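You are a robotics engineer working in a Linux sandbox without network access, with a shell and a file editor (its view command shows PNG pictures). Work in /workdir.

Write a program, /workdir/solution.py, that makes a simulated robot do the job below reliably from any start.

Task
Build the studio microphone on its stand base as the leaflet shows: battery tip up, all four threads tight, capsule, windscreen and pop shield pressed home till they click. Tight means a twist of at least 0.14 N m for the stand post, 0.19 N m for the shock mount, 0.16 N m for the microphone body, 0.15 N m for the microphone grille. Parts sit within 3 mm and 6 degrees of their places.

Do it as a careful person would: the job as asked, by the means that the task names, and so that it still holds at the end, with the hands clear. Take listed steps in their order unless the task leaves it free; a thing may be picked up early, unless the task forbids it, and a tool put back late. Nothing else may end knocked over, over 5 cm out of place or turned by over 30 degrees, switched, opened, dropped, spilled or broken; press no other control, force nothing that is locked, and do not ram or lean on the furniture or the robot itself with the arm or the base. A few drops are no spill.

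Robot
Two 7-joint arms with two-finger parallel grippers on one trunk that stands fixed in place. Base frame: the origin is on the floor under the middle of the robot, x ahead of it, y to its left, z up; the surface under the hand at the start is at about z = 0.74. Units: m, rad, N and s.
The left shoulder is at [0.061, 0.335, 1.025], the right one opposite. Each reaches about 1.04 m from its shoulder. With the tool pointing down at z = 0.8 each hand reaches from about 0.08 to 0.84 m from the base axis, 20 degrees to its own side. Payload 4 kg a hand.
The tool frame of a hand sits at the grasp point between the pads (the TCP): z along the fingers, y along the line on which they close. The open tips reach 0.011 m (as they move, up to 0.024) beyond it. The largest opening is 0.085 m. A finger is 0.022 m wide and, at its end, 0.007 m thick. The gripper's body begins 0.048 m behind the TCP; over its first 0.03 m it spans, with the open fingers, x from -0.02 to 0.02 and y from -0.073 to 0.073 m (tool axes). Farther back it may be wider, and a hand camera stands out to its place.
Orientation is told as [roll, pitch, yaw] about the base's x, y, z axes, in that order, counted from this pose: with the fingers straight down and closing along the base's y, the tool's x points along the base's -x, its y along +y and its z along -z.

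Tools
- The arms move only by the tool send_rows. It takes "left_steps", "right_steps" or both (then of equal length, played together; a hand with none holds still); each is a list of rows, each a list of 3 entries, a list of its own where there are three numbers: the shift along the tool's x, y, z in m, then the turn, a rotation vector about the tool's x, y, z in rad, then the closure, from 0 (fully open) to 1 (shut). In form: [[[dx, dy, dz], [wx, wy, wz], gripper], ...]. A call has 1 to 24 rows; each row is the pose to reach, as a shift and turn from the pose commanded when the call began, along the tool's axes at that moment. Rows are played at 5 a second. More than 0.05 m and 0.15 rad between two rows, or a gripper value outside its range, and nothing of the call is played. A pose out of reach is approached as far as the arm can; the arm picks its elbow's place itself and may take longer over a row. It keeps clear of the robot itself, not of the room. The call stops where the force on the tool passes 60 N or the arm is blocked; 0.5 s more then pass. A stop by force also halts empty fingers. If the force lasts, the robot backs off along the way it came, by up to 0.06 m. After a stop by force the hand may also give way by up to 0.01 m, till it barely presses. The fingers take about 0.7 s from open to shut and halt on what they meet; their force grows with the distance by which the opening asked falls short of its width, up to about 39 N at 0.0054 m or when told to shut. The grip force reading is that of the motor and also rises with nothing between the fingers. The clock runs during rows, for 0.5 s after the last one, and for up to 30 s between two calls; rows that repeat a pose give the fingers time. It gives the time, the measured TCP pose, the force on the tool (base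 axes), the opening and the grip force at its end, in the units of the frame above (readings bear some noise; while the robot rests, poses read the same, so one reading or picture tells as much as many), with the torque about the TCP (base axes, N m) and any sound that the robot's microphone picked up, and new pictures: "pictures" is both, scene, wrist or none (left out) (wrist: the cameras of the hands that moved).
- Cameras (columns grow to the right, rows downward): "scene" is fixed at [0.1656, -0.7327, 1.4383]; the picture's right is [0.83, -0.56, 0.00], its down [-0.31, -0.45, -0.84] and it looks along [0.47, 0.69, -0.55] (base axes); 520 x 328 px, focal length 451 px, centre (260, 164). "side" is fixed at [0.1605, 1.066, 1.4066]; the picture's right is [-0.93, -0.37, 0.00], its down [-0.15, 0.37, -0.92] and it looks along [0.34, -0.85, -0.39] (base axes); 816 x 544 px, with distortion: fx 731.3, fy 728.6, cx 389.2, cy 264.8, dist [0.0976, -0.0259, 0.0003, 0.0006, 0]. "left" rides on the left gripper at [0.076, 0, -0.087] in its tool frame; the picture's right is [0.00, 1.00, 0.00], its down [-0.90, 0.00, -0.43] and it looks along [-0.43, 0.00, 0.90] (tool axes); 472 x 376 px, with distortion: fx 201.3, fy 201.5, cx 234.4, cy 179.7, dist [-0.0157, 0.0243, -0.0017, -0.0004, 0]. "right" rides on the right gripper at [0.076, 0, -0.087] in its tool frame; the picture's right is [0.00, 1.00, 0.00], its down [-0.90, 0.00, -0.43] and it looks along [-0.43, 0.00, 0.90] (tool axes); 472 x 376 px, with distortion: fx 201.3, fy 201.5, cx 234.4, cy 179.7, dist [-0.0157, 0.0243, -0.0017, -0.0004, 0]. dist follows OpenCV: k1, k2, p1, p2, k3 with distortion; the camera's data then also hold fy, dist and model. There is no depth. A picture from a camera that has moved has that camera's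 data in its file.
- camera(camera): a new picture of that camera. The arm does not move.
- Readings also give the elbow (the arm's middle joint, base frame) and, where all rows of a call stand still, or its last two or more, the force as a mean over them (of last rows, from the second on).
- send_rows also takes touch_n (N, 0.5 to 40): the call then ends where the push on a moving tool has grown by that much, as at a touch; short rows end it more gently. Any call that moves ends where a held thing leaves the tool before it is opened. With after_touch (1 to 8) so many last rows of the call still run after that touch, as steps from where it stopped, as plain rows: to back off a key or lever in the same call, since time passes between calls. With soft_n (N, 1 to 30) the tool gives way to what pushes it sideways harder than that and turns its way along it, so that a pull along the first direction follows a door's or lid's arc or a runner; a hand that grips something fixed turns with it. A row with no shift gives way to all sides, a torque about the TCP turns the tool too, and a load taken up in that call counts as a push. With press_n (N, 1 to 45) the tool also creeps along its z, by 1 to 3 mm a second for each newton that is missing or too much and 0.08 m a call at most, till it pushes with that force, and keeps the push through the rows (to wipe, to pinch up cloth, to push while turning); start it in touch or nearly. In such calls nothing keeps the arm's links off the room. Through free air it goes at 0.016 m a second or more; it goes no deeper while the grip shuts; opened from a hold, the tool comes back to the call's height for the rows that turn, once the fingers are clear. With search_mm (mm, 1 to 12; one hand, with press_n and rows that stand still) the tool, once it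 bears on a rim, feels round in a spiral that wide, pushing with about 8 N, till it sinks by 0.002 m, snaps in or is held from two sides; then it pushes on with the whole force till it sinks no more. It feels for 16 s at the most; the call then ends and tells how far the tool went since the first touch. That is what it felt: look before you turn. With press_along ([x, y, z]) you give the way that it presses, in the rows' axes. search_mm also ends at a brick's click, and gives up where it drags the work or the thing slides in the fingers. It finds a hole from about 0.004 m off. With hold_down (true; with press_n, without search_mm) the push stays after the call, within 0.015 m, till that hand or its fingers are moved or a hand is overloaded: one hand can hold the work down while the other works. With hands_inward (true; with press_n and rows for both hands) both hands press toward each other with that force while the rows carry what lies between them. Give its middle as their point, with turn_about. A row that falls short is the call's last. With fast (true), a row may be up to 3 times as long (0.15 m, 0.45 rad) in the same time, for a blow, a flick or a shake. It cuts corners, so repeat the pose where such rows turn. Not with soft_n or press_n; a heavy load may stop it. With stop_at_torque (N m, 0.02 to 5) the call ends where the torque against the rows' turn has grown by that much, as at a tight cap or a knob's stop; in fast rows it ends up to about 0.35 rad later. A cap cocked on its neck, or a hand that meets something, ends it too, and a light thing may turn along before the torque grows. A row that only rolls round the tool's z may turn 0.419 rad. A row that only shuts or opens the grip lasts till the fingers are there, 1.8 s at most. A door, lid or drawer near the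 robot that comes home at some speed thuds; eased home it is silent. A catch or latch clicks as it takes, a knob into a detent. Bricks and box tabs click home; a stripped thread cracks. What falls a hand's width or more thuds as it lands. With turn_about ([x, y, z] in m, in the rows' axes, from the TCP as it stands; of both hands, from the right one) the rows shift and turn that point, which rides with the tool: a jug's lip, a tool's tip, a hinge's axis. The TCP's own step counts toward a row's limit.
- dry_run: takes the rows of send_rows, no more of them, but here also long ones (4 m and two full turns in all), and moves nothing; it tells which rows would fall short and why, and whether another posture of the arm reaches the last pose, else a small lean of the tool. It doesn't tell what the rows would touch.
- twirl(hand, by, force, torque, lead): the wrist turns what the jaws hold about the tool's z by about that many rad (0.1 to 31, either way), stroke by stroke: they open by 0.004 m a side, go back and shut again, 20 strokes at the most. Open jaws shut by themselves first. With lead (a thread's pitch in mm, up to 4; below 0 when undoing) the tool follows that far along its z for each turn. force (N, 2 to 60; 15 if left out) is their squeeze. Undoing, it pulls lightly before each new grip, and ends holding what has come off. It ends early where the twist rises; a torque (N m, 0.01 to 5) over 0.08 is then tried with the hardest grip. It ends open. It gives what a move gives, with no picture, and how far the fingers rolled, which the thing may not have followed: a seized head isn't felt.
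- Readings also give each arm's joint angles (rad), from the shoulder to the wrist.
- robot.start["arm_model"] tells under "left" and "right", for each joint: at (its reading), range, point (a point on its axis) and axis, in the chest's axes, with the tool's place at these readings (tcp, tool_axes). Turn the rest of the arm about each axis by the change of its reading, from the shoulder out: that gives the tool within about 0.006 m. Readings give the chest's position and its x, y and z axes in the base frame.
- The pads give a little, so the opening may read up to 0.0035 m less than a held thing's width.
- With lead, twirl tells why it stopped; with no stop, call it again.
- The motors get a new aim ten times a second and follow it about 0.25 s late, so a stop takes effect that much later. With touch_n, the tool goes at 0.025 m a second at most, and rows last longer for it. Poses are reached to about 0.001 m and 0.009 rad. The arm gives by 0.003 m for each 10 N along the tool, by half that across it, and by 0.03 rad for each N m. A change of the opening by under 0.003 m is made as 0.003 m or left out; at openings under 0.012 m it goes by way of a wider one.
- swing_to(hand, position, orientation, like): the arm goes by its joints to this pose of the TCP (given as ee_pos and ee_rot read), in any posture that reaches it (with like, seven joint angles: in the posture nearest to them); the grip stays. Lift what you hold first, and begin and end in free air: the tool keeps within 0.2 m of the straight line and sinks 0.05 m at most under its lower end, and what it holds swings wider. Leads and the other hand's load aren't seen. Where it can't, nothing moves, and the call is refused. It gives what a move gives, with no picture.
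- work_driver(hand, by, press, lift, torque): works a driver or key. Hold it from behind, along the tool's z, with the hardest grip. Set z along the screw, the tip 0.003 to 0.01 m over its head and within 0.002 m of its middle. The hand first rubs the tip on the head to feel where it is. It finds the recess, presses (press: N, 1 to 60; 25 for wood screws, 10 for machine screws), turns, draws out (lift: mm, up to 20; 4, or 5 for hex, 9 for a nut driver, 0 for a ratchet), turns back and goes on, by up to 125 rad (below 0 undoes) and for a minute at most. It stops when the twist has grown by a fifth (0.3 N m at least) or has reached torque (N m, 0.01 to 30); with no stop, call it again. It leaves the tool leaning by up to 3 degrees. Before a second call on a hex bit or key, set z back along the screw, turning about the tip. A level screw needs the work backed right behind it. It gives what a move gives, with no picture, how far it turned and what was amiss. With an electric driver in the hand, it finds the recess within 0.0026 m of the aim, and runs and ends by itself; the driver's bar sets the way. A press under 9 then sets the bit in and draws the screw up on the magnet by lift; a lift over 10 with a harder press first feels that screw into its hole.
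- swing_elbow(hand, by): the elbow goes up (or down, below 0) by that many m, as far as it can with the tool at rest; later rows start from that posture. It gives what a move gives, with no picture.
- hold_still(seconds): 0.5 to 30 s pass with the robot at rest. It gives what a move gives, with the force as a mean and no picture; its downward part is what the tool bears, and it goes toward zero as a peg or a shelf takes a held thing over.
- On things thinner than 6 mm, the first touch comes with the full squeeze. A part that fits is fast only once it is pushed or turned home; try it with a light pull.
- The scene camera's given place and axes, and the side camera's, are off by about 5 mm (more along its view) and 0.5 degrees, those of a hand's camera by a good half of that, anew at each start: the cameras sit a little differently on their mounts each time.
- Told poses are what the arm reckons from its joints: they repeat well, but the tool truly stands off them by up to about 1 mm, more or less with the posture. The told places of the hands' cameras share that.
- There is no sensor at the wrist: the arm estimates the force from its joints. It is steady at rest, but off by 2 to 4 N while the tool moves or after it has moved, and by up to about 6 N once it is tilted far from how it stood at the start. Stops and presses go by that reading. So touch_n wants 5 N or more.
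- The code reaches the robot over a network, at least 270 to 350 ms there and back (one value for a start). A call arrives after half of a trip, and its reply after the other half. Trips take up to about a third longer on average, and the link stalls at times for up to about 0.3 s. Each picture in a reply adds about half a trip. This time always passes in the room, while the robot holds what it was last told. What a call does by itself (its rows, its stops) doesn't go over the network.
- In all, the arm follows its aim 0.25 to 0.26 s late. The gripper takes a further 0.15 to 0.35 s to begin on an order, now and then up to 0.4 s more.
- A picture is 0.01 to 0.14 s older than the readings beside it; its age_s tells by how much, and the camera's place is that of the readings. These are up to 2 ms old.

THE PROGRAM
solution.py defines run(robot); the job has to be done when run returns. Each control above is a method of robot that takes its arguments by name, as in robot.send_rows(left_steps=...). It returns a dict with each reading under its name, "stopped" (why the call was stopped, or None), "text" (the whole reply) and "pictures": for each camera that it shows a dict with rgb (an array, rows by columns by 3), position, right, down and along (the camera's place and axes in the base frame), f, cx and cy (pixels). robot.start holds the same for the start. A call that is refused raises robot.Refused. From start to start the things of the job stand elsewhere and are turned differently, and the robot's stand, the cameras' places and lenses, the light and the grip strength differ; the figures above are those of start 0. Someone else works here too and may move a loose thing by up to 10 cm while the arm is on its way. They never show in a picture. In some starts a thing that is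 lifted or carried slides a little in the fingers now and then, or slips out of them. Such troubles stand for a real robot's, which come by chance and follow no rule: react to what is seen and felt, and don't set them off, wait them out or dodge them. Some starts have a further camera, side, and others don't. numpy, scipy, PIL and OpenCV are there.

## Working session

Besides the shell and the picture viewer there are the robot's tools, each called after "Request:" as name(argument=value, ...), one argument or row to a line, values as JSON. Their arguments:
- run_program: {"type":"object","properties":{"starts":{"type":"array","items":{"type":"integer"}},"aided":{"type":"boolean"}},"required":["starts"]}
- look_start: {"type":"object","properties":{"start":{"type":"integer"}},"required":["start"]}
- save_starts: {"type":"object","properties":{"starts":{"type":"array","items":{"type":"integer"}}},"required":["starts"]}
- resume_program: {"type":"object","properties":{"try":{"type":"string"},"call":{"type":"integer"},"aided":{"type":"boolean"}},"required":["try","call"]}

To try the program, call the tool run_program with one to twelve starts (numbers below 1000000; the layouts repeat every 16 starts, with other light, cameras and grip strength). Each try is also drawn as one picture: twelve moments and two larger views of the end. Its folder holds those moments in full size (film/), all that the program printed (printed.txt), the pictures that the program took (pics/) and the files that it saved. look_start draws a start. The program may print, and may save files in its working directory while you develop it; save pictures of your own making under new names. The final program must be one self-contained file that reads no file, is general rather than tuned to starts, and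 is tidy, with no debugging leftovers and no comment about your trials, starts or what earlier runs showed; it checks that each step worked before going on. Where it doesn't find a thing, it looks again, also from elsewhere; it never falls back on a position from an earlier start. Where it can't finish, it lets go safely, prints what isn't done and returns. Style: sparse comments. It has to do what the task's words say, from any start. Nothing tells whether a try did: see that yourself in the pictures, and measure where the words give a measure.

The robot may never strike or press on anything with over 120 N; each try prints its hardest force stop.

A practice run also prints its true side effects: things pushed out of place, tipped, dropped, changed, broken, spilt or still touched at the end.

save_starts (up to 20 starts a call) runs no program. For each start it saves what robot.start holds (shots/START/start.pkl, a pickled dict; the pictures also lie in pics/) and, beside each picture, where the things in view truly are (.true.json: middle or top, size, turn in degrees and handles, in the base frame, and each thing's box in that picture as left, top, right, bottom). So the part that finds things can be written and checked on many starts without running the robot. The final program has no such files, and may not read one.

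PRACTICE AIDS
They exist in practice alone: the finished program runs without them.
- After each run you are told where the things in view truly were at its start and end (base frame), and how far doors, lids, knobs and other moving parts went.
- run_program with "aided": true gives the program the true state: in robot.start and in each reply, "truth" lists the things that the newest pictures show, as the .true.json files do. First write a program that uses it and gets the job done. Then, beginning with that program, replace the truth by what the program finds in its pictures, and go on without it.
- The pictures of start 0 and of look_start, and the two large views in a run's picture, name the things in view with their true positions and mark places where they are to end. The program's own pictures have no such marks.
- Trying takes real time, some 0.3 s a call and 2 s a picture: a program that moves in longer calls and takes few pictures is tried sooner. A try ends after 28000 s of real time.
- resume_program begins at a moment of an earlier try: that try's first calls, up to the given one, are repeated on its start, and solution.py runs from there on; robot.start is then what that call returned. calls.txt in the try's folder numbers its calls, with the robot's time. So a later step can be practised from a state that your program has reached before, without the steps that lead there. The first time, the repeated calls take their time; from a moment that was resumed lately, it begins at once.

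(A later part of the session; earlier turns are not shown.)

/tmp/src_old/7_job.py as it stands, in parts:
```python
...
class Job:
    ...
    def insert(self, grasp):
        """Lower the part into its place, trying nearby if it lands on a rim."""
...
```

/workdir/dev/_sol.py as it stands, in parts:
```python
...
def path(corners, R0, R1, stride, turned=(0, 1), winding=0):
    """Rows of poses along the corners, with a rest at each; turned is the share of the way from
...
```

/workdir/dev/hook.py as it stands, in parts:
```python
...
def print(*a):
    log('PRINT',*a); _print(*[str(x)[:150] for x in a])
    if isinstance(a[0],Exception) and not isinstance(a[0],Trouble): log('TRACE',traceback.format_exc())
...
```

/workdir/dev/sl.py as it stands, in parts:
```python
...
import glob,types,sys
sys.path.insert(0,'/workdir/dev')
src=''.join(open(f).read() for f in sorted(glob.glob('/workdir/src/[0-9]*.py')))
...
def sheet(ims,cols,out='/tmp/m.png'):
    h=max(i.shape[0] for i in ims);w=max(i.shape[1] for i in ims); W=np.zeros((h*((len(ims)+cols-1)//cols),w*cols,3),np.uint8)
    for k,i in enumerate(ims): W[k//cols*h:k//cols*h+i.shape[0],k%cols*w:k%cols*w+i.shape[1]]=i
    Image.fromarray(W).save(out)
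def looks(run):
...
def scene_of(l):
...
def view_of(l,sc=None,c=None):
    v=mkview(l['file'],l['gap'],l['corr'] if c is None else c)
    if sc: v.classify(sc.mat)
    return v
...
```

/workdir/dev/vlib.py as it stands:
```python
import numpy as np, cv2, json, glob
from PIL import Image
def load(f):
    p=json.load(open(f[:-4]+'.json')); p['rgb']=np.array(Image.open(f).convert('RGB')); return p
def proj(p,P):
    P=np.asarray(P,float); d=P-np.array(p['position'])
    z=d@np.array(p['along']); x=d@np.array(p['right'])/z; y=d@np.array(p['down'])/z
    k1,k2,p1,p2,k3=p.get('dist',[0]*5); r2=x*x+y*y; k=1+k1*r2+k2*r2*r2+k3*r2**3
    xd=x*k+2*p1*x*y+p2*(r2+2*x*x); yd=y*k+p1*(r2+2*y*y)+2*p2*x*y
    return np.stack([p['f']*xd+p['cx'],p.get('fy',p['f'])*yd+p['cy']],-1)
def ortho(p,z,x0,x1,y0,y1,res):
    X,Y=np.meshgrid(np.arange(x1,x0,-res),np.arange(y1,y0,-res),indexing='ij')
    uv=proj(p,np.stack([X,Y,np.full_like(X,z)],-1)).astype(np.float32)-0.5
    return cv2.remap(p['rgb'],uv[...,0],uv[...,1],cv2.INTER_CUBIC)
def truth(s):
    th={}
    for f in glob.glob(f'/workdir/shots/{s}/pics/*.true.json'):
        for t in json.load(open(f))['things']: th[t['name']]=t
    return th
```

Request:
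run_program(
  starts=[136,137,138,139,140,141,142,143,144,145,146,147],
)

```text
start 136: the program ran to its end; ended at 1794 s after 598 calls; force stops 0; side effects: none; picture: runs/050_start136/film.png
truly, at the start (base frame, m): stand base middle [0.506, -0.111, 0.768], turned -11.0 degrees; microphone battery middle [0.503, -0.351, 0.765], turned 132.0 degrees; stand post middle [0.556, 0.05, 0.763], turned -60.0 degrees; shock mount middle [0.509, 0.134, 0.769], turned -43.0 degrees; microphone body middle [0.704, -0.123, 0.774], turned -161.0 degrees; microphone capsule middle [0.59, -0.355, 0.765], turned -118.0 degrees; microphone grille middle [0.616, -0.232, 0.774], turned 170.0 degrees; foam windscreen middle [0.696, -0.33, 0.779], turned 7.0 degrees; pop shield middle [0.616, 0.111, 0.861], turned -87.0 degrees; tuner box middle [0.433, -0.528, 0.749], turned -3.0 degrees; blue plug middle [0.554, 0.347, 0.747], turned -90.0 degrees; plectrum tin middle [0.328, -0.53, 0.748], turned -84.0 degrees; album middle [0.548, -0.555, 0.748], turned -95.0 degrees; blue plug middle [0.554, 0.387, 0.747], turned -90.0 degrees
truly, at the end (base frame, m): stand base middle [0.377, -0.05, 0.758], turned 46.0 degrees; microphone battery middle [0.377, -0.049, 0.892], turned 131.0 degrees; stand post middle [0.377, -0.05, 0.792], turned 132.0 degrees; shock mount middle [0.377, -0.05, 0.825], turned -1.0 degrees; microphone body middle [0.377, -0.05, 0.864], turned 166.0 degrees; microphone capsule middle [0.377, -0.05, 0.92], turned 144.0 degrees; microphone grille middle [0.377, -0.05, 0.923], turned -135.0 degrees; foam windscreen middle [0.377, -0.05, 0.934], turned 3.0 degrees; pop shield middle [0.415, -0.087, 0.865], turned 44.0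 degrees; patch bay middle [0.586, 0.645, 0.766], turned -90.0 degrees; album middle [0.548, -0.555, 0.748], turned -95.0 degrees; mailer left back ear middle [0.51, -0.7, 0.741], turned to 0.0 degrees (shut 90.0, open 0.0); tuner box middle [0.433, -0.528, 0.749], turned -3.0 degrees; yellow plug middle [0.539, 0.471, 0.747], turned -90.0 degrees; mailer left inner wall middle [0.413, -0.626, 0.741], turned to 0.0 degrees (shut 90.0, open 0.0); mailer left lid wing middle [0.609, -0.714, 0.741], turned to 0.0 degrees (shut 90.0, open 0.0)
truly, parts that move: mailer left back ear turns from 90 (shut) to 0 (open) degrees: 0 at the start, 0 to 0 on the way, 0 at the end; mailer left inner wall turns from 90 (shut) to 0 (open) degrees: 0 at the start, 0 to 0 on the way, 0 at the end; mailer left lid wing turns from 90 (shut) to 0 (open) degrees: 0 at the start, 0 to 0 on the way, 0 at the end; mailer left wall top turns from 90 (shut) to 0 (open) degrees: 0 at the start, 0 to 0 on the way, 0 at the end; mailer left outer wall turns from 90 (shut) to 0 (open) degrees: 0 at the start, 0 to 0 on the way, 0 at the end; mailer back wall turns from 90 (shut) to 0 (open) degrees: -0 at the start, -0 to -0 on the way, -0 at the end

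start 137: the program ran to its end; ended at 2013 s after 705 calls; force stops 0; side effects: none; picture: runs/050_start137/film.png
truly, at the start (base frame, m): stand base middle [0.615, -0.172, 0.77], turned 102.0 degrees; microphone battery middle [0.43, -0.393, 0.747], turned 90.0 degrees; stand post middle [0.444, -0.146, 0.758], turned 147.0 degrees; shock mount middle [0.466, 0.059, 0.769], turned -168.0 degrees; microphone body middle [0.651, 0.013, 0.774], turned -19.0 degrees; microphone capsule middle [0.665, -0.32, 0.765], turned -158.0 degrees; microphone grille middle [0.479, -0.337, 0.774], turned -113.0 degrees; foam windscreen middle [0.599, -0.404, 0.779], turned -146.0 degrees; pop shield middle [0.584, 0.085, 0.861], turned -90.0 degrees; tuner box middle [0.383, -0.578, 0.749], turned -3.0 degrees; album middle [0.498, -0.605, 0.748], turned -95.0 degrees; plectrum tin middle [0.278, -0.58, 0.748], turned -84.0 degrees
truly, at the end (base frame, m): stand base middle [0.3, 0.002, 0.758], turned 46.0 degrees; microphone battery middle [0.301, 0.002, 0.892], turned 102.0 degrees; stand post middle [0.3, 0.002, 0.792], turned 17.0 degrees; shock mount middle [0.3, 0.002, 0.825], turned -170.0 degrees; microphone body middle [0.3, 0.002, 0.864], turned 40.0 degrees; microphone capsule middle [0.3, 0.002, 0.92], turned -99.0 degrees; microphone grille middle [0.3, 0.002, 0.923], turned 13.0 degrees; foam windscreen middle [0.3, 0.002, 0.934], turned -151.0 degrees; pop shield middle [0.338, -0.035, 0.865], turned 47.0 degrees; patch bay middle [0.536, 0.595, 0.766], turned -90.0 degrees; album middle [0.498, -0.605, 0.748], turned -95.0 degrees; green plug middle [0.662, 0.503, 0.747], turned 0.0 degrees; tuner box middle [0.383, -0.578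, 0.749], turned -3.0 degrees; mailer left lid wing middle [0.559, -0.764, 0.741], turned to 0.0 degrees (shut 90.0, open 0.0); mailer left back ear middle [0.46, -0.75, 0.741], turned to 0.0 degrees (shut 90.0, open 0.0); yellow plug middle [0.489, 0.421, 0.747], turned -90.0 degrees
truly, parts that move: mailer left inner wall turns from 90 (shut) to 0 (open) degrees: 0 at the start, 0 to 0 on the way, 0 at the end; mailer left wall top turns from 90 (shut) to 0 (open) degrees: 0 at the start, 0 to 0 on the way, 0 at the end; mailer left back ear turns from 90 (shut) to 0 (open) degrees: 0 at the start, 0 to 0 on the way, 0 at the end; mailer left lid wing turns from 90 (shut) to 0 (open) degrees: 0 at the start, 0 to 0 on the way, 0 at the end; mailer left outer wall turns from 90 (shut) to 0 (open) degrees: 0 at the start, 0 to 0 on the way, 0 at the end
the base is not where it was

start 138: the program ran to its end; ended at 1864 s after 611 calls; force stops 0; side effects: none; picture: runs/050_start138/film.png
truly, at the start (base frame, m): stand base middle [0.535, -0.015, 0.77], turned -89.0 degrees; microphone battery middle [0.47, -0.277, 0.777], turned 0.0 degrees; stand post middle [0.464, 0.078, 0.763], turned -83.0 degrees; shock mount middle [0.507, 0.253, 0.769], turned -22.0 degrees; microphone body middle [0.645, 0.207, 0.774], turned -24.0 degrees; microphone capsule middle [0.592, -0.316, 0.753], turned -85.0 degrees; microphone grille middle [0.451, -0.169, 0.773], turned -179.0 degrees; foam windscreen middle [0.57, -0.179, 0.779], turned -172.0 degrees; pop shield middle [0.569, 0.214, 0.861], turned -89.0 degrees; blue plug middle [0.504, 0.397, 0.747], turned -90.0 degrees; blue plug middle [0.504, 0.437, 0.747], turned -90.0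 degrees; yellow plug middle [0.489, 0.481, 0.747], turned -90.0 degrees; blue patch lead middle [0.624, 0.417, 0.743]; yellow plug middle [0.489, 0.521, 0.747], turned -90.0 degrees; yellow patch lead middle [0.609, 0.502, 0.743]
truly, at the end (base frame, m): stand base middle [0.331, -0.041, 0.758], turned 46.0 degrees; microphone battery middle [0.331, -0.041, 0.892], turned 5.0 degrees; stand post middle [0.331, -0.041, 0.792], turned 64.0 degrees; shock mount middle [0.331, -0.041, 0.825], turned -38.0 degrees; microphone body middle [0.331, -0.041, 0.864], turned 125.0 degrees; microphone capsule middle [0.331, -0.041, 0.92], turned 83.0 degrees; microphone grille middle [0.331, -0.041, 0.923], turned 166.0 degrees; foam windscreen middle [0.331, -0.041, 0.934], turned -145.0 degrees; pop shield middle [0.369, -0.078, 0.865], turned 47.0 degrees; patch bay middle [0.536, 0.695, 0.766], turned -90.0 degrees; yellow plug middle [0.489, 0.521, 0.747], turned -90.0 degrees; mailer left lid wing middle [0.559, -0.664, 0.741], turned to 0.0 degrees (shut 90.0, open 0.0); album middle [0.498, -0.505, 0.748], turned -95.0 degrees; mailer left back ear middle [0.46, -0.65, 0.741], turned to 0.0 degrees (shut 90.0, open 0.0); green plug middle [0.662, 0.603, 0.747], turned 0.0 degrees; yellow plug middle [0.489, 0.481, 0.747], turned -90.0 degrees
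truly, parts that move: mailer left lid wing turns from 90 (shut) to 0 (open) degrees: 0 at the start, 0 to 0 on the way, 0 at the end; mailer left back ear turns from 90 (shut) to 0 (open) degrees: 0 at the start, 0 to 0 on the way, 0 at the end; mailer left wall top turns from 90 (shut) to 0 (open) degrees: 0 at the start, 0 to 0 on the way, 0 at the end; mailer left inner wall turns from 90 (shut) to 0 (open) degrees: 0 at the start, 0 to 0 on the way, 0 at the end; mailer left outer wall turns from 90 (shut) to 0 (open) degrees: 0 at the start, 0 to 0 on the way, 0 at the end; mailer lid turns from 90 (shut) to 0 (open) degrees: -0 at the start, -0 to -0 on the way, -0 at the end

start 139: the program ran to its end; ended at 2033 s after 669 calls; force stops 0; side effects: none; picture: runs/050_start139/film.png
truly, at the start (base frame, m): stand base middle [0.532, -0.114, 0.77], turned 166.0 degrees; microphone battery middle [0.718, -0.37, 0.777], turned 80.0 degrees; stand post middle [0.494, 0.153, 0.751], turned 168.0 degrees; shock mount middle [0.574, 0.109, 0.769], turned 38.0 degrees; microphone body middle [0.704, -0.063, 0.774], turned -31.0 degrees; microphone capsule middle [0.662, -0.379, 0.765], turned 118.0 degrees; microphone grille middle [0.638, -0.283, 0.774], turned 93.0 degrees; foam windscreen middle [0.714, -0.192, 0.779], turned 113.0 degrees; pop shield middle [0.637, 0.12, 0.861], turned -90.0 degrees; blue plug middle [0.554, 0.297, 0.747], turned -90.0 degrees; blue plug middle [0.554, 0.337, 0.747], turned -90.0 degrees; yellow plug middle [0.539, 0.381, 0.747], turned -90.0 degrees; yellow plug middle [0.539, 0.421, 0.747], turned -90.0 degrees; blue patch lead middle [0.674, 0.317, 0.743]
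truly, at the end (base frame, m): stand base middle [0.39, -0.05, 0.758], turned 45.0 degrees; microphone battery middle [0.39, -0.05, 0.892], turned 64.0 degrees; stand post middle [0.39, -0.05, 0.792], turned 96.0 degrees; shock mount middle [0.39, -0.05, 0.825], turned 112.0 degrees; microphone body middle [0.39, -0.05, 0.864], turned -176.0 degrees; microphone capsule middle [0.39, -0.05, 0.92], turned 145.0 degrees; microphone grille middle [0.39, -0.05, 0.923], turned 72.0 degrees; foam windscreen middle [0.39, -0.05, 0.934], turned 119.0 degrees; pop shield middle [0.427, -0.088, 0.865], turned 42.0 degrees; patch bay middle [0.586, 0.595, 0.766], turned -90.0 degrees; album middle [0.548, -0.605, 0.748], turned -95.0 degrees; tuner box middle [0.433, -0.578, 0.749], turned -3.0 degrees; mailer left inner wall middle [0.413, -0.676, 0.741], turned to 0.0 degrees (shut 90.0, open 0.0); mailer left back ear middle [0.51, -0.75, 0.741], turned to 0.0 degrees (shut 90.0, open 0.0); yellow plug middle [0.539, 0.421, 0.747], turned -90.0 degrees; mailer left wall top middle [0.413, -0.71, 0.741], turned to 0.0 degrees (shut 90.0, open 0.0)
truly, parts that move: mailer left inner wall turns from 90 (shut) to 0 (open) degrees: 0 at the start, 0 to 0 on the way, 0 at the end; mailer left back ear turns from 90 (shut) to 0 (open) degrees: 0 at the start, 0 to 0 on the way, 0 at the end; mailer left wall top turns from 90 (shut) to 0 (open) degrees: 0 at the start, 0 to 0 on the way, 0 at the end; mailer left lid wing turns from 90 (shut) to 0 (open) degrees: 0 at the start, 0 to 0 on the way, 0 at the end; mailer left outer wall turns from 90 (shut) to 0 (open) degrees: 0 at the start, 0 to 0 on the way, 0 at the end
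the post is no longer where it was
the pop shield did not click home

start 140: the program ran to its end; ended at 2842 s after 1028 calls; force stops 1, the hardest at 70 N; side effects: none; picture: runs/050_start140/film.png
truly, at the start (base frame, m): stand base middle [0.619, 0.064, 0.77], turned 97.0 degrees; microphone battery middle [0.586, -0.187, 0.777], turned 127.0 degrees; stand post middle [0.569, 0.246, 0.763], turned -171.0 degrees; shock mount middle [0.754, 0.153, 0.769], turned -51.0 degrees; microphone body middle [0.755, 0.037, 0.774], turned 64.0 degrees; microphone capsule middle [0.646, -0.167, 0.765], turned 90.0 degrees; microphone grille middle [0.731, -0.066, 0.774], turned -162.0 degrees; foam windscreen middle [0.737, -0.207, 0.779], turned 84.0 degrees; pop shield middle [0.675, 0.278, 0.861], turned -88.0 degrees
truly, at the end (base frame, m): stand base middle [0.439, -0.038, 0.758], turned 43.0 degrees; microphone battery middle [0.44, -0.038, 0.892], turned 90.0 degrees; stand post middle [0.439, -0.038, 0.792], turned -157.0 degrees; shock mount middle [0.439, -0.038, 0.825], turned -77.0 degrees; microphone body middle [0.439, -0.038, 0.864], turned 22.0 degrees; microphone capsule middle [0.439, -0.038, 0.92], turned 148.0 degrees; microphone grille middle [0.439, -0.038, 0.923], turned -142.0 degrees; foam windscreen middle [0.433, -0.031, 0.96], turned 119.0 degrees; pop shield middle [0.673, 0.278, 0.861], turned -88.0 degrees; yellow plug middle [0.589, 0.571, 0.747], turned -90.0 degrees; mailer left back ear middle [0.56, -0.6, 0.741], turned to 0.0 degrees (shut 90.0, open 0.0); yellow plug middle [0.589, 0.531, 0.747], turned -90.0 degrees; mailer left outer wall middle [0.463, -0.595, 0.741], turned to 0.0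 degrees (shut 90.0, open 0.0); mailer left wall top middle [0.463, -0.56, 0.741], turned to 0.0 degrees (shut 90.0, open 0.0); mailer left inner wall middle [0.463, -0.526, 0.741], turned to 0.0 degrees (shut 90.0, open 0.0); patch bay middle [0.636, 0.745, 0.766], turned -90.0 degrees
truly, parts that move: mailer left back ear turns from 90 (shut) to 0 (open) degrees: 0 at the start, 0 to 0 on the way, 0 at the end; mailer left outer wall turns from 90 (shut) to 0 (open) degrees: 0 at the start, 0 to 0 on the way, 0 at the end; mailer left wall top turns from 90 (shut) to 0 (open) degrees: 0 at the start, 0 to 0 on the way, 0 at the end; mailer left inner wall turns from 90 (shut) to 0 (open) degrees: 0 at the start, 0 to 0 on the way, 0 at the end; mailer left lid wing turns from 90 (shut) to 0 (open) degrees: 0 at the start, 0 to 0 on the way, 0 at the end; mailer back wall turns from 90 (shut) to 0 (open) degrees: -0 at the start, -0 to -0 on the way, -0 at the end; mailer left front ear turns from 90 (shut) to 0 (open) degrees: -0 at the start, -0 to -0 on the way, -0 at the end
the base did not come up
the body slipped out of the fingers
the windscreen is not home yet
the hand met something near the windscreen
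the right arm was stopped on its way: stopped in row 24 (right hand): the force on the tool passed its limit at 70 N (the readings are from after the 
the windscreen was not found
the windscreen was not found
the windscreen was not found
the windscreen was not found
Not fitted: windscreen, pop shield

start 141: the program ran to its end; ended at 1928 s after 665 calls; force stops 0; side effects: none; picture: runs/050_start141/film.png
truly, at the start (base frame, m): stand base middle [0.518, 0.185, 0.767], turned 147.0 degrees; microphone battery middle [0.503, -0.125, 0.777], turned -17.0 degrees; stand post middle [0.69, -0.17, 0.763], turned 36.0 degrees; shock mount middle [0.707, -0.034, 0.769], turned -95.0 degrees; microphone body middle [0.624, -0.012, 0.774], turned 7.0 degrees; microphone capsule middle [0.687, -0.269, 0.765], turned -115.0 degrees; microphone grille middle [0.615, -0.226, 0.78], turned -93.0 degrees; foam windscreen middle [0.526, -0.364, 0.779], turned -109.0 degrees; pop shield middle [0.639, 0.131, 0.861], turned -93.0 degrees; blue plug middle [0.554, 0.347, 0.747], turned -90.0 degrees; blue plug middle [0.554, 0.387, 0.747], turned -90.0 degrees
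truly, at the end (base frame, m): stand base middle [0.336, 0.022, 0.758], turned 56.0 degrees; microphone battery middle [0.336, 0.022, 0.892], turned -24.0 degrees; stand post middle [0.336, 0.022, 0.792], turned 98.0 degrees; shock mount middle [0.336, 0.022, 0.825], turned -145.0 degrees; microphone body middle [0.336, 0.022, 0.864], turned 161.0 degrees; microphone capsule middle [0.336, 0.022, 0.92], turned 129.0 degrees; microphone grille middle [0.336, 0.022, 0.923], turned 179.0 degrees; foam windscreen middle [0.336, 0.022, 0.934], turned -139.0 degrees; pop shield middle [0.38, -0.007, 0.865], turned 56.0 degrees; patch bay middle [0.586, 0.645, 0.766], turned -90.0 degrees; album middle [0.548, -0.555, 0.748], turned -95.0 degrees; mailer left back ear middle [0.51, -0.7, 0.741], turned to 0.0 degrees (shut 90.0, open 0.0); tuner box middle [0.433, -0.528, 0.749], turned -3.0 degrees; yellow plug middle [0.539, 0.471, 0.747], turned -90.0 degrees; mailer left inner wall middle [0.413, -0.626, 0.741], turned to 0.0 degrees (shut 90.0, open 0.0); mailer left lid wing middle [0.609, -0.714, 0.741], turned to 0.0 degrees (shut 90.0, open 0.0)
truly, parts that move: mailer left back ear turns from 90 (shut) to 0 (open) degrees: 0 at the start, 0 to 0 on the way, 0 at the end; mailer left inner wall turns from 90 (shut) to 0 (open) degrees: 0 at the start, 0 to 0 on the way, 0 at the end; mailer left lid wing turns from 90 (shut) to 0 (open) degrees: 0 at the start, 0 to 0 on the way, 0 at the end; mailer left wall top turns from 90 (shut) to 0 (open) degrees: 0 at the start, 0 to 0 on the way, 0 at the end; mailer left outer wall turns from 90 (shut) to 0 (open) degrees: 0 at the start, 0 to 0 on the way, 0 at the end
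the base is not where it was

start 142: the program ran to its end; ended at 2066 s after 672 calls; force stops 0; side effects: none; picture: runs/050_start142/film.png
truly, at the start (base frame, m): stand base middle [0.685, -0.067, 0.77], turned 176.0 degrees; microphone battery middle [0.57, -0.305, 0.777], turned -24.0 degrees; stand post middle [0.709, 0.066, 0.763], turned -136.0 degrees; shock mount middle [0.717, 0.216, 0.769], turned 85.0 degrees; microphone body middle [0.573, 0.158, 0.774], turned 0.0 degrees; microphone capsule middle [0.569, -0.231, 0.765], turned -179.0 degrees; microphone grille middle [0.644, -0.244, 0.774], turned 154.0 degrees; foam windscreen middle [0.694, -0.314, 0.779], turned 86.0 degrees; pop shield middle [0.653, 0.166, 0.861], turned -85.0 degrees; blue plug middle [0.604, 0.397, 0.747], turned -90.0 degrees
truly, at the end (base frame, m): stand base middle [0.44, -0.043, 0.758], turned 42.0 degrees; microphone battery middle [0.44, -0.043, 0.892], turned -27.0 degrees; stand post middle [0.44, -0.043, 0.792], turned 58.0 degrees; shock mount middle [0.44, -0.043, 0.825], turned 122.0 degrees; microphone body middle [0.44, -0.043, 0.864], turned 40.0 degrees; microphone capsule middle [0.44, -0.043, 0.92], turned 123.0 degrees; microphone grille middle [0.44, -0.043, 0.923], turned -4.0 degrees; foam windscreen middle [0.44, -0.043, 0.934], turned 82.0 degrees; pop shield middle [0.476, -0.082, 0.865], turned 46.0 degrees; patch bay middle [0.636, 0.695, 0.766], turned -90.0 degrees; mailer left back ear middle [0.56, -0.65, 0.741], turned to 0.0 degrees (shut 90.0, open 0.0); mailer left wall top middle [0.463, -0.61, 0.741], turned to 0.0 degrees (shut 90.0, open 0.0); mailer left inner wall middle [0.463, -0.576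, 0.741], turned to 0.0 degrees (shut 90.0, open 0.0); mailer left outer wall middle [0.463, -0.645, 0.741], turned to 0.0 degrees (shut 90.0, open 0.0); album middle [0.598, -0.505, 0.748], turned -95.0 degrees; tuner box middle [0.483, -0.478, 0.749], turned -3.0 degrees
truly, parts that move: mailer left back ear turns from 90 (shut) to 0 (open) degrees: 0 at the start, 0 to 0 on the way, 0 at the end; mailer left wall top turns from 90 (shut) to 0 (open) degrees: 0 at the start, 0 to 0 on the way, 0 at the end; mailer left inner wall turns from 90 (shut) to 0 (open) degrees: 0 at the start, 0 to 0 on the way, 0 at the end; mailer left outer wall turns from 90 (shut) to 0 (open) degrees: 0 at the start, 0 to 0 on the way, 0 at the end; mailer left lid wing turns from 90 (shut) to 0 (open) degrees: 0 at the start, 0 to 0 on the way, 0 at the end
the base did not come up

start 143: the program ran to its end; ended at 1837 s after 603 calls; force stops 0; side effects: none; picture: runs/050_start143/film.png
truly, at the start (base frame, m): stand base middle [0.644, 0.075, 0.77], turned -89.0 degrees; microphone battery middle [0.562, -0.039, 0.777], turned -6.0 degrees; stand post middle [0.539, 0.201, 0.758], turned 150.0 degrees; shock mount middle [0.602, 0.271, 0.769], turned 9.0 degrees; microphone body middle [0.75, -0.069, 0.774], turned -170.0 degrees; microphone capsule middle [0.622, -0.042, 0.765], turned -174.0 degrees; microphone grille middle [0.676, -0.054, 0.78], turned -89.0 degrees; foam windscreen middle [0.541, -0.195, 0.774], turned -117.0 degrees; pop shield middle [0.678, 0.304, 0.861], turned -89.0 degrees
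truly, at the end (base frame, m): stand base middle [0.436, 0.053, 0.758], turned 44.0 degrees; microphone battery middle [0.436, 0.053, 0.892], turned 20.0 degrees; stand post middle [0.436, 0.053, 0.792], turned 77.0 degrees; shock mount middle [0.436, 0.053, 0.825], turned -52.0 degrees; microphone body middle [0.436, 0.053, 0.864], turned -76.0 degrees; microphone capsule middle [0.436, 0.053, 0.92], turned -26.0 degrees; microphone grille middle [0.436, 0.053, 0.923], turned -178.0 degrees; foam windscreen middle [0.436, 0.053, 0.934], turned -104.0 degrees; pop shield middle [0.473, 0.015, 0.865], turned 44.0 degrees; yellow plug middle [0.589, 0.581, 0.747], turned -90.0 degrees; yellow plug middle [0.589, 0.621, 0.747], turned -90.0 degrees; mailer left back ear middle [0.56, -0.55, 0.741], turned to 0.0 degrees (shut 90.0, open 0.0); blue plug middle [0.604, 0.537, 0.747], turned -90.0 degrees; mailer back wall middle [0.561, -0.685, 0.741], turned to -0.0 degrees (shut 90.0, open 0.0); mailer left outer wall middle [0.463, -0.545, 0.741], turned to 0.0 degrees (shut 90.0, open 0.0); blue plug middle [0.604, 0.497, 0.747], turned -90.0 degrees
truly, parts that move: mailer left back ear turns from 90 (shut) to 0 (open) degrees: 0 at the start, 0 to 0 on the way, 0 at the end; mailer back wall turns from 90 (shut) to 0 (open) degrees: -0 at the start, -0 to -0 on the way, -0 at the end; mailer left outer wall turns from 90 (shut) to 0 (open) degrees: 0 at the start, 0 to 0 on the way, 0 at the end; mailer left wall top turns from 90 (shut) to 0 (open) degrees: 0 at the start, 0 to 0 on the way, 0 at the end; mailer left lid wing turns from 90 (shut) to 0 (open) degrees: 0 at the start, 0 to 0 on the way, 0 at the end; mailer lid turns from 90 (shut) to 0 (open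) degrees: -0 at the start, -0 to -0 on the way, -0 at the end; mailer left inner wall turns from 90 (shut) to 0 (open) degrees: 0 at the start, 0 to 0 on the way, 0 at the end
the pop shield is no longer where it was

start 144: the program ran to its end; ended at 1947 s after 639 calls; force stops 0; side effects: none; picture: runs/050_start144/film.png
truly, at the start (base frame, m): stand base middle [0.546, 0.046, 0.766], turned 112.0 degrees; microphone battery middle [0.737, 0.116, 0.777], turned -111.0 degrees; stand post middle [0.628, -0.08, 0.763], turned -160.0 degrees; shock mount middle [0.741, -0.02, 0.769], turned -29.0 degrees; microphone body middle [0.74, 0.229, 0.774], turned -103.0 degrees; microphone capsule middle [0.745, -0.155, 0.765], turned 79.0 degrees; microphone grille middle [0.776, -0.377, 0.762], turned 82.0 degrees; foam windscreen middle [0.643, -0.208, 0.779], turned -98.0 degrees; pop shield middle [0.687, 0.266, 0.861], turned -89.0 degrees
truly, at the end (base frame, m): stand base middle [0.447, 0.018, 0.758], turned 41.0 degrees; microphone battery middle [0.447, 0.017, 0.892], turned -88.0 degrees; stand post middle [0.447, 0.018, 0.792], turned 121.0 degrees; shock mount middle [0.447, 0.018, 0.825], turned -154.0 degrees; microphone body middle [0.447, 0.018, 0.864], turned 100.0 degrees; microphone capsule middle [0.447, 0.018, 0.92], turned 153.0 degrees; microphone grille middle [0.447, 0.018, 0.923], turned 117.0 degrees; foam windscreen middle [0.447, 0.018, 0.934], turned -126.0 degrees; pop shield middle [0.481, -0.023, 0.865], turned 41.0 degrees; yellow plug middle [0.589, 0.581, 0.747], turned -90.0 degrees; yellow plug middle [0.589, 0.621, 0.747], turned -90.0 degrees; mailer left back ear middle [0.56,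 -0.55, 0.741], turned to 0.0 degrees (shut 90.0, open 0.0); blue plug middle [0.604, 0.537, 0.747], turned -90.0 degrees; mailer back wall middle [0.561, -0.685, 0.741], turned to -0.0 degrees (shut 90.0, open 0.0); mailer left outer wall middle [0.463, -0.545, 0.741], turned to 0.0 degrees (shut 90.0, open 0.0); blue plug middle [0.604, 0.497, 0.747], turned -90.0 degrees
truly, parts that move: mailer left back ear turns from 90 (shut) to 0 (open) degrees: 0 at the start, 0 to 0 on the way, 0 at the end; mailer back wall turns from 90 (shut) to 0 (open) degrees: -0 at the start, -0 to -0 on the way, -0 at the end; mailer left outer wall turns from 90 (shut) to 0 (open) degrees: 0 at the start, 0 to 0 on the way, 0 at the end; mailer left wall top turns from 90 (shut) to 0 (open) degrees: 0 at the start, 0 to 0 on the way, 0 at the end; mailer left lid wing turns from 90 (shut) to 0 (open) degrees: 0 at the start, 0 to 0 on the way, 0 at the end; mailer lid turns from 90 (shut) to 0 (open) degrees: -0 at the start, -0 to -0 on the way, -0 at the end; mailer left inner wall turns from 90 (shut) to 0 (open) degrees: 0 at the start, 0 to 0 on the way, 0 at the end; mailer tuck flap turns from 90 (shut) to 0 (open) degrees: -0 at the start, -0 to -0 on the way, -0 at the end

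start 145: the program ran to its end; ended at 2032 s after 704 calls; force stops 0; side effects: none; picture: runs/050_start145/film.png
truly, at the start (base frame, m): stand base middle [0.439, -0.067, 0.766], turned 90.0 degrees; microphone battery middle [0.634, -0.224, 0.777], turned -107.0 degrees; stand post middle [0.487, -0.21, 0.763], turned -105.0 degrees; shock mount middle [0.656, 0.231, 0.769], turned -46.0 degrees; microphone body middle [0.644, 0.14, 0.774], turned 38.0 degrees; microphone capsule middle [0.59, -0.054, 0.765], turned -100.0 degrees; microphone grille middle [0.611, -0.134, 0.774], turned 131.0 degrees; foam windscreen middle [0.532, -0.301, 0.779], turned -5.0 degrees; pop shield middle [0.576, 0.184, 0.861], turned -91.0 degrees; blue plug middle [0.504, 0.397, 0.747], turned -90.0 degrees
truly, at the end (base frame, m): stand base middle [0.322, -0.038, 0.758], turned 31.0 degrees; microphone battery middle [0.322, -0.038, 0.892], turned -140.0 degrees; stand post middle [0.322, -0.038, 0.792], turned -122.0 degrees; shock mount middle [0.322, -0.038, 0.825], turned -69.0 degrees; microphone body middle [0.322, -0.038, 0.864], turned -155.0 degrees; microphone capsule middle [0.322, -0.038, 0.92], turned 145.0 degrees; microphone grille middle [0.322, -0.038, 0.923], turned 15.0 degrees; foam windscreen middle [0.322, -0.038, 0.934], turned -4.0 degrees; pop shield middle [0.349, -0.083, 0.865], turned 31.0 degrees; mailer left lid wing middle [0.559, -0.664, 0.741], turned to 0.0 degrees (shut 90.0, open 0.0); album middle [0.498, -0.505, 0.748], turned -95.0 degrees; mailer left back ear middle [0.46, -0.65, 0.741], turned to 0.0 degrees (shut 90.0, open 0.0); yellow patch lead middle [0.609, 0.502, 0.743]; mailer left wall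 top middle [0.363, -0.61, 0.741], turned to 0.0 degrees (shut 90.0, open 0.0); mailer left inner wall middle [0.363, -0.576, 0.741], turned to 0.0 degrees (shut 90.0, open 0.0); mailer left outer wall middle [0.363, -0.645, 0.741], turned to 0.0 degrees (shut 90.0, open 0.0)
truly, parts that move: mailer left lid wing turns from 90 (shut) to 0 (open) degrees: 0 at the start, 0 to 0 on the way, 0 at the end; mailer left back ear turns from 90 (shut) to 0 (open) degrees: 0 at the start, 0 to 0 on the way, 0 at the end; mailer left wall top turns from 90 (shut) to 0 (open) degrees: 0 at the start, 0 to 0 on the way, 0 at the end; mailer left inner wall turns from 90 (shut) to 0 (open) degrees: 0 at the start, 0 to 0 on the way, 0 at the end; mailer left outer wall turns from 90 (shut) to 0 (open) degrees: 0 at the start, 0 to 0 on the way, 0 at the end
the shock mount is no longer where it was

start 146: the program ran to its end; ended at 2023 s after 683 calls; force stops 0; side effects: none; picture: runs/050_start146/film.png
truly, at the start (base frame, m): stand base middle [0.635, -0.015, 0.77], turned -90.0 degrees; microphone battery middle [0.761, -0.122, 0.777], turned -109.0 degrees; stand post middle [0.736, 0.133, 0.763], turned -93.0 degrees; shock mount middle [0.571, 0.149, 0.769], turned -117.0 degrees; microphone body middle [0.756, 0.208, 0.774], turned -149.0 degrees; microphone capsule middle [0.74, -0.257, 0.765], turned -145.0 degrees; microphone grille middle [0.677, -0.126, 0.774], turned -56.0 degrees; foam windscreen middle [0.556, -0.292, 0.776], turned -7.0 degrees; pop shield middle [0.673, 0.213, 0.861], turned -90.0 degrees; plectrum tin middle [0.378, -0.48, 0.748], turned -84.0 degrees; mailer left front ear middle [0.367, -0.65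, 0.741], turned to -0.0 degrees (shut 90.0, open 0.0); mailer left inner wall middle [0.463, -0.576, 0.741], turned to 0.0 degrees (shut 90.0, open 0.0); mailer left wall top middle [0.463, -0.61, 0.741], turned to 0.0 degrees (shut 90.0, open 0.0); tuner box middle [0.483, -0.478, 0.749], turned -3.0 degrees; mailer left outer wall middle [0.463, -0.645, 0.741], turned to 0.0 degrees (shut 90.0, open 0.0); blue plug middle [0.604, 0.397, 0.747], turned -90.0 degrees
truly, at the end (base frame, m): stand base middle [0.422, -0.04, 0.758], turned 43.0 degrees; microphone battery middle [0.422, -0.04, 0.892], turned -109.0 degrees; stand post middle [0.422, -0.04, 0.792], turned 177.0 degrees; shock mount middle [0.422, -0.04, 0.825], turned -121.0 degrees; microphone body middle [0.422, -0.04, 0.864], turned -126.0 degrees; microphone capsule middle [0.422, -0.04, 0.92], turned 159.0 degrees; microphone grille middle [0.422, -0.04, 0.923], turned 148.0 degrees; foam windscreen middle [0.422, -0.04, 0.934], turned 17.0 degrees; pop shield middle [0.458, -0.079, 0.865], turned 42.0 degrees; patch bay middle [0.636, 0.695, 0.766], turned -90.0 degrees; mailer left back ear middle [0.56, -0.65, 0.741], turned to 0.0 degrees (shut 90.0, open 0.0); yellow plug middle [0.589, 0.521, 0.747], turned -90.0 degrees; mailer left wall top middle [0.463, -0.61, 0.741], turned to 0.0 degrees (shut 90.0, open 0.0); mailer left inner wall middle [0.463, -0.576, 0.741], turned to 0.0 degrees (shut 90.0, open 0.0); album middle [0.598, -0.505, 0.748], turned -95.0 degrees; mailer left outer wall middle [0.463, -0.645, 0.741], turned to 0.0 degrees (shut 90.0, open 0.0)
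truly, parts that move: mailer left front ear turns from 90 (shut) to 0 (open) degrees: -0 at the start, -0 to -0 on the way, -0 at the end; mailer left inner wall turns from 90 (shut) to 0 (open) degrees: 0 at the start, 0 to 0 on the way, 0 at the end; mailer left wall top turns from 90 (shut) to 0 (open) degrees: 0 at the start, 0 to 0 on the way, 0 at the end; mailer left outer wall turns from 90 (shut) to 0 (open) degrees: 0 at the start, 0 to 0 on the way, 0 at the end; mailer left back ear turns from 90 (shut) to 0 (open) degrees: 0 at the start, 0 to 0 on the way, 0 at the end; mailer left lid wing turns from 90 (shut) to 0 (open) degrees: 0 at the start, 0 to 0 on the way, 0 at the end

start 147: the program ran to its end; ended at 1787 s after 585 calls; force stops 0; side effects: none; picture: runs/050_start147/film.png
truly, at the start (base frame, m): stand base middle [0.524, -0.137, 0.77], turned 110.0 degrees; microphone battery middle [0.652, -0.279, 0.777], turned -73.0 degrees; stand post middle [0.664, -0.06, 0.763], turned -143.0 degrees; shock mount middle [0.469, 0.096, 0.769], turned 177.0 degrees; microphone body middle [0.668, 0.032, 0.774], turned 67.0 degrees; microphone capsule middle [0.534, -0.382, 0.765], turned -171.0 degrees; microphone grille middle [0.332, -0.364, 0.762], turned -21.0 degrees; foam windscreen middle [0.621, -0.371, 0.779], turned -112.0 degrees; pop shield middle [0.593, 0.082, 0.861], turned -91.0 degrees; blue plug middle [0.504, 0.297, 0.747], turned -90.0 degrees; blue plug middle [0.504, 0.337, 0.747], turned -90.0 degrees
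truly, at the end (base frame, m): stand base middle [0.344, -0.046, 0.758], turned 40.0 degrees; microphone battery middle [0.344, -0.046, 0.892], turned -77.0 degrees; stand post middle [0.344, -0.046, 0.792], turned 33.0 degrees; shock mount middle [0.344, -0.046, 0.825], turned 123.0 degrees; microphone body middle [0.344, -0.046, 0.864], turned 177.0 degrees; microphone capsule middle [0.344, -0.046, 0.92], turned -82.0 degrees; microphone grille middle [0.344, -0.046, 0.923], turned -58.0 degrees; foam windscreen middle [0.344, -0.046, 0.934], turned -85.0 degrees; pop shield middle [0.378, -0.087, 0.865], turned 40.0 degrees; patch bay middle [0.536, 0.595, 0.766], turned -90.0 degrees; album middle [0.498, -0.605, 0.748], turned -95.0 degrees; green plug middle [0.662, 0.503, 0.747], turned 0.0 degrees; tuner box middle [0.383, -0.578, 0.749], turned -3.0 degrees; mailer left lid wing middle [0.559, -0.764, 0.741], turned to 0.0 degrees (shut 90.0, open 0.0); mailer left back ear middle [0.46, -0.75, 0.741], turned to 0.0 degrees (shut 90.0, open 0.0); yellow plug middle [0.489, 0.421, 0.747], turned -90.0 degrees
truly, parts that move: mailer left lid wing turns from 90 (shut) to 0 (open) degrees: 0 at the start, 0 to 0 on the way, 0 at the end; mailer left back ear turns from 90 (shut) to 0 (open) degrees: 0 at the start, 0 to 0 on the way, 0 at the end; mailer left inner wall turns from 90 (shut) to 0 (open) degrees: 0 at the start, 0 to 0 on the way, 0 at the end; mailer left wall top turns from 90 (shut) to 0 (open) degrees: 0 at the start, 0 to 0 on the way, 0 at the end; mailer left outer wall turns from 90 (shut) to 0 (open) degrees: 0 at the start, 0 to 0 on the way, 0 at the end
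the grille is no longer where it was
```

```bash
cd /workdir/runs; sed -n '/== step windscreen/,$p' 050_start140/log.txt | cut -c1-220 | head -50; echo; sed -n '/== step pop/,$p' 050_start139/log.txt | cut -c1-200 | head -50
```

```text
592 1733 == step windscreen
597 1748 tower at (434.7 -38.0 758.0) tilt 0
601 1762 review 1 windscreen at (734.0 -205.6 779.5) tilt 0 q 3.2 
603 1767 review 2 windscreen at (735.5 -206.1 779.5) tilt 0 q 3.2 
604 1771 pick windscreen r S a0 lean 0 m12 w57
610 1780 there 10277 q 3.23 d 2.3
611 1784     gap 49.8 F [-0.4  0.2  0.3]
614 1791     touch at +8.4 F [0.1 4.  0.1]
617 1796 set windscreen (702.5 -150.0 752.0)
619 1803 review 1 windscreen at (701.5 -150.0 779.5) tilt 0 q 3.6 
621 1808 review 2 windscreen at (701.5 -150.0 779.5) tilt 0 q 3.6 
622 1813 pick windscreen r F a0 lean 0 m12 w57
628 1822 there 10539 q 3.45 d 3.5
629 1826     gap 50.2 F [0.4 1.4 2.6]
632 1832     gap 48.3 F [ 1.3  0.6 -0.3]
635 1839 hold at (469.2 -74.4 1018.8) tilt 1
640 1849     touch at +62.2 F [ 1.2  2.4 -0.2]
646 1861     touch at +36.3 F [0.8 1.5 0. ]
648 1864 felt (29.3)
648 1864 PRINT the windscreen is not home yet
653 1873     touch at +15.7 F [-0.7  0.3  1. ]
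653 1873 PRINT the hand met something near the windscreen
656 1877 == step windscreen
661 1890 tower at (434.9 -38.2 758.0) tilt 0
663 1901 review 1 windscreen at (439.4 57.9 773.2) tilt 79 q 3.3 
664 1912     send_rows ['stopped in row 24 (right hand): the force on the tool passed its limit at 70 N (the readings are from after the stop); the command']
664 1912 PRINT the right arm was stopped on its way: stopped in row 24 (right hand): the force on the tool passed its limit at 70 N (the readings are from after the stop); the commanded pose is now the measured one
664 1912 == step windscreen
672 1940 tower at (438.7 -38.2 758.0) tilt 0
674 1951 review 1 windscreen LOST q 0.0 
674 1951 survey for: ['windscreen']
693 1996 survey for: ['windscreen']
711 2042 PRINT the windscreen was not found
711 2042 == step windscreen
711 2042 survey for: ['windscreen']
729 2086 survey for: ['windscreen']
752 2148 tower at (438.7 -38.2 758.0) tilt 0
752 2148 survey for: ['windscreen']
771 2192 survey for: ['windscreen']
793 2254 review 1 windscreen LOST q 0.0 
793 2254 survey for: ['windscreen']
812 2295 survey for: ['windscreen']
834 2362 review 1 windscreen LOST q 0.0 
834 2362 survey for: ['windscreen']
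853 2403 survey for: ['windscreen']
871 2447 PRINT the windscreen was not found
871 2447 == step windscreen
871 2447 survey for: ['windscreen']
889 2490 survey for: ['windscreen']
912 2551 tower at (438.7 -37.9 758.0) tilt 0

585 1775 == step pop shield
590 1789 tower at (389.7 -49.2 758.0) tilt 0
593 1801 review 1 pop shield at (640.4 116.8 861.0) tilt 1 q 1.5 
595 1805 review 2 pop shield at (637.1 119.1 860.9) tilt 2 q 1.5 
596 1808 pick pop shield r F a38 lean 40 m12 w18
602 1817 there 2575 q 1.39 d 4.5
607 1834 hold at (462.6 -122.8 922.3) tilt 0
612 1844     touch at +37.5 F [-0.7  0.8  2.6]
613 1851     send_rows ['the right tool went since the first touch: [0.0026, -0.0015, -0.0097]', 'stopped in row 2 (right hand): it sank and bears again, or is held from two sides']
613 1851     press 9 (440.0 -98.5 828.4) [-1.4 -1.8  3.8]
613 1851 feel_in True (3.3 1.1 15.3)
614 1854     press 30 (440.3 -98.4 827.9) [-3.9 -5.3 28.1]
618 1866     touch at +48.3 F [1.6 1.7 0.8]
619 1873     send_rows ['the right tool went since the first touch: [-0.0034, 0.002, -0.0185]', 'stopped in row 2 (right hand): it sank and bears again, or is held from two sides']
619 1873     press 9 (430.7 -91.6 819.8) [-0.5  1.5  2.5]
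619 1873 feel_in True (-4.1 -0.8 6.7)
620 1875     press 30 (431.2 -92.0 819.3) [-3.  -2.2 29.5]
627 1894     touch at +26.6 F [ 1.  -0.5  1.1]
628 1910     send_rows ['the right tool went since the first touch: [-0.0026, 0.0022, -0.0065]', 'stopped in row 2 (right hand): it sank and bears again, or is held from two sides']
628 1910     press 9 (436.9 -97.3 829.1) [ 0.3 -1.4  6. ]
628 1910 feel_in False (-3.7 -0.3 16.0)
629 1915 PRINT the pop shield did not click home
633 1930     touch at +17.2 F [-3.1  1.2  2.9]
636 1936 set pop shield (535.7 -2.4 763.0)
636 1936 == step pop shield
641 1949 tower at (389.9 -49.2 758.0) tilt 0
643 1955 review 1 pop shield at (561.1 -92.4 758.0) tilt 90 q 2.9 
645 1959 review 2 pop shield at (559.6 -92.4 758.0) tilt 90 q 2.9 
646 1963 pick pop shield r F a68 lean 22 m12 w18
652 1972 there 5746 q 3.08 d 1.0
658 1989 hold at (463.7 -121.5 923.0) tilt 0
663 2001     touch at +24.8 F [-1.3  0.3  1.6]
664 2019     send_rows ['the right tool went since the first touch: [-0.0009, -0.0027, -0.0004]']
664 2019     press 9 (441.6 -105.0 807.6) [ 2.6 -1.1  8.2]
664 2019 feel_in True (0.9 -3.3 4.0)
665 2022     send_rows ['heard: snap']
665 2022     press 30 (442.0 -105.1 806.0) [ 3.6 -5.8 29. ]
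669 2032 end real 1708 cpu 162
```

```bash
cd /workdir && cat > /tmp/v.py <<'E'
import sys; sys.path.insert(0,'/workdir/dev')
from sl import *
L=looks('/workdir/runs/050_start140')
ims=[]
ns=[n for n in L if 625<n<676]; print(ns)
for n in ns[:8]:
    l=L[n]; sc=scene_of(l); v=view_of(l,sc)
    im=v.rgb.copy(); cv2.putText(im,str(n),(20,30),0,1,(255,255,0),2); ims.append(im)
sheet(ims,4)
E
python3 /tmp/v.py; sed -n 635,665p runs/050_start140/calls.txt | tr '\n' ';'
```

```text
[628, 635, 658, 661, 663, 669, 672, 674]
635 1839.0 s camera;636 1841.9 s send_rows;637 1843.1 s send_rows;638 1844.3 s send_rows;639 1845.5 s send_rows;640 1849.4 s send_rows;641 1850.8 s send_rows;642 1852.6 s send_rows;643 1854.0 s send_rows;644 1856.0 s send_rows;645 1857.2 s send_rows;646 1861.3 s send_rows;647 1862.5 s send_rows;648 1864.2 s send_rows;649 1865.6 s send_rows;650 1866.8 s send_rows;651 1868.0 s send_rows;652 1869.2 s send_rows;653 1872.7 s send_rows;654 1874.0 s send_rows;655 1875.8 s send_rows;656 1876.8 s send_rows;657 1880.1 s send_rows;658 1880.4 s camera;659 1886.4 s send_rows;660 1889.6 s send_rows;661 1889.9 s camera;662 1900.7 s send_rows;663 1901.0 s camera;664 1911.5 s send_rows;665 1913.3 s swing_elbow;
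```

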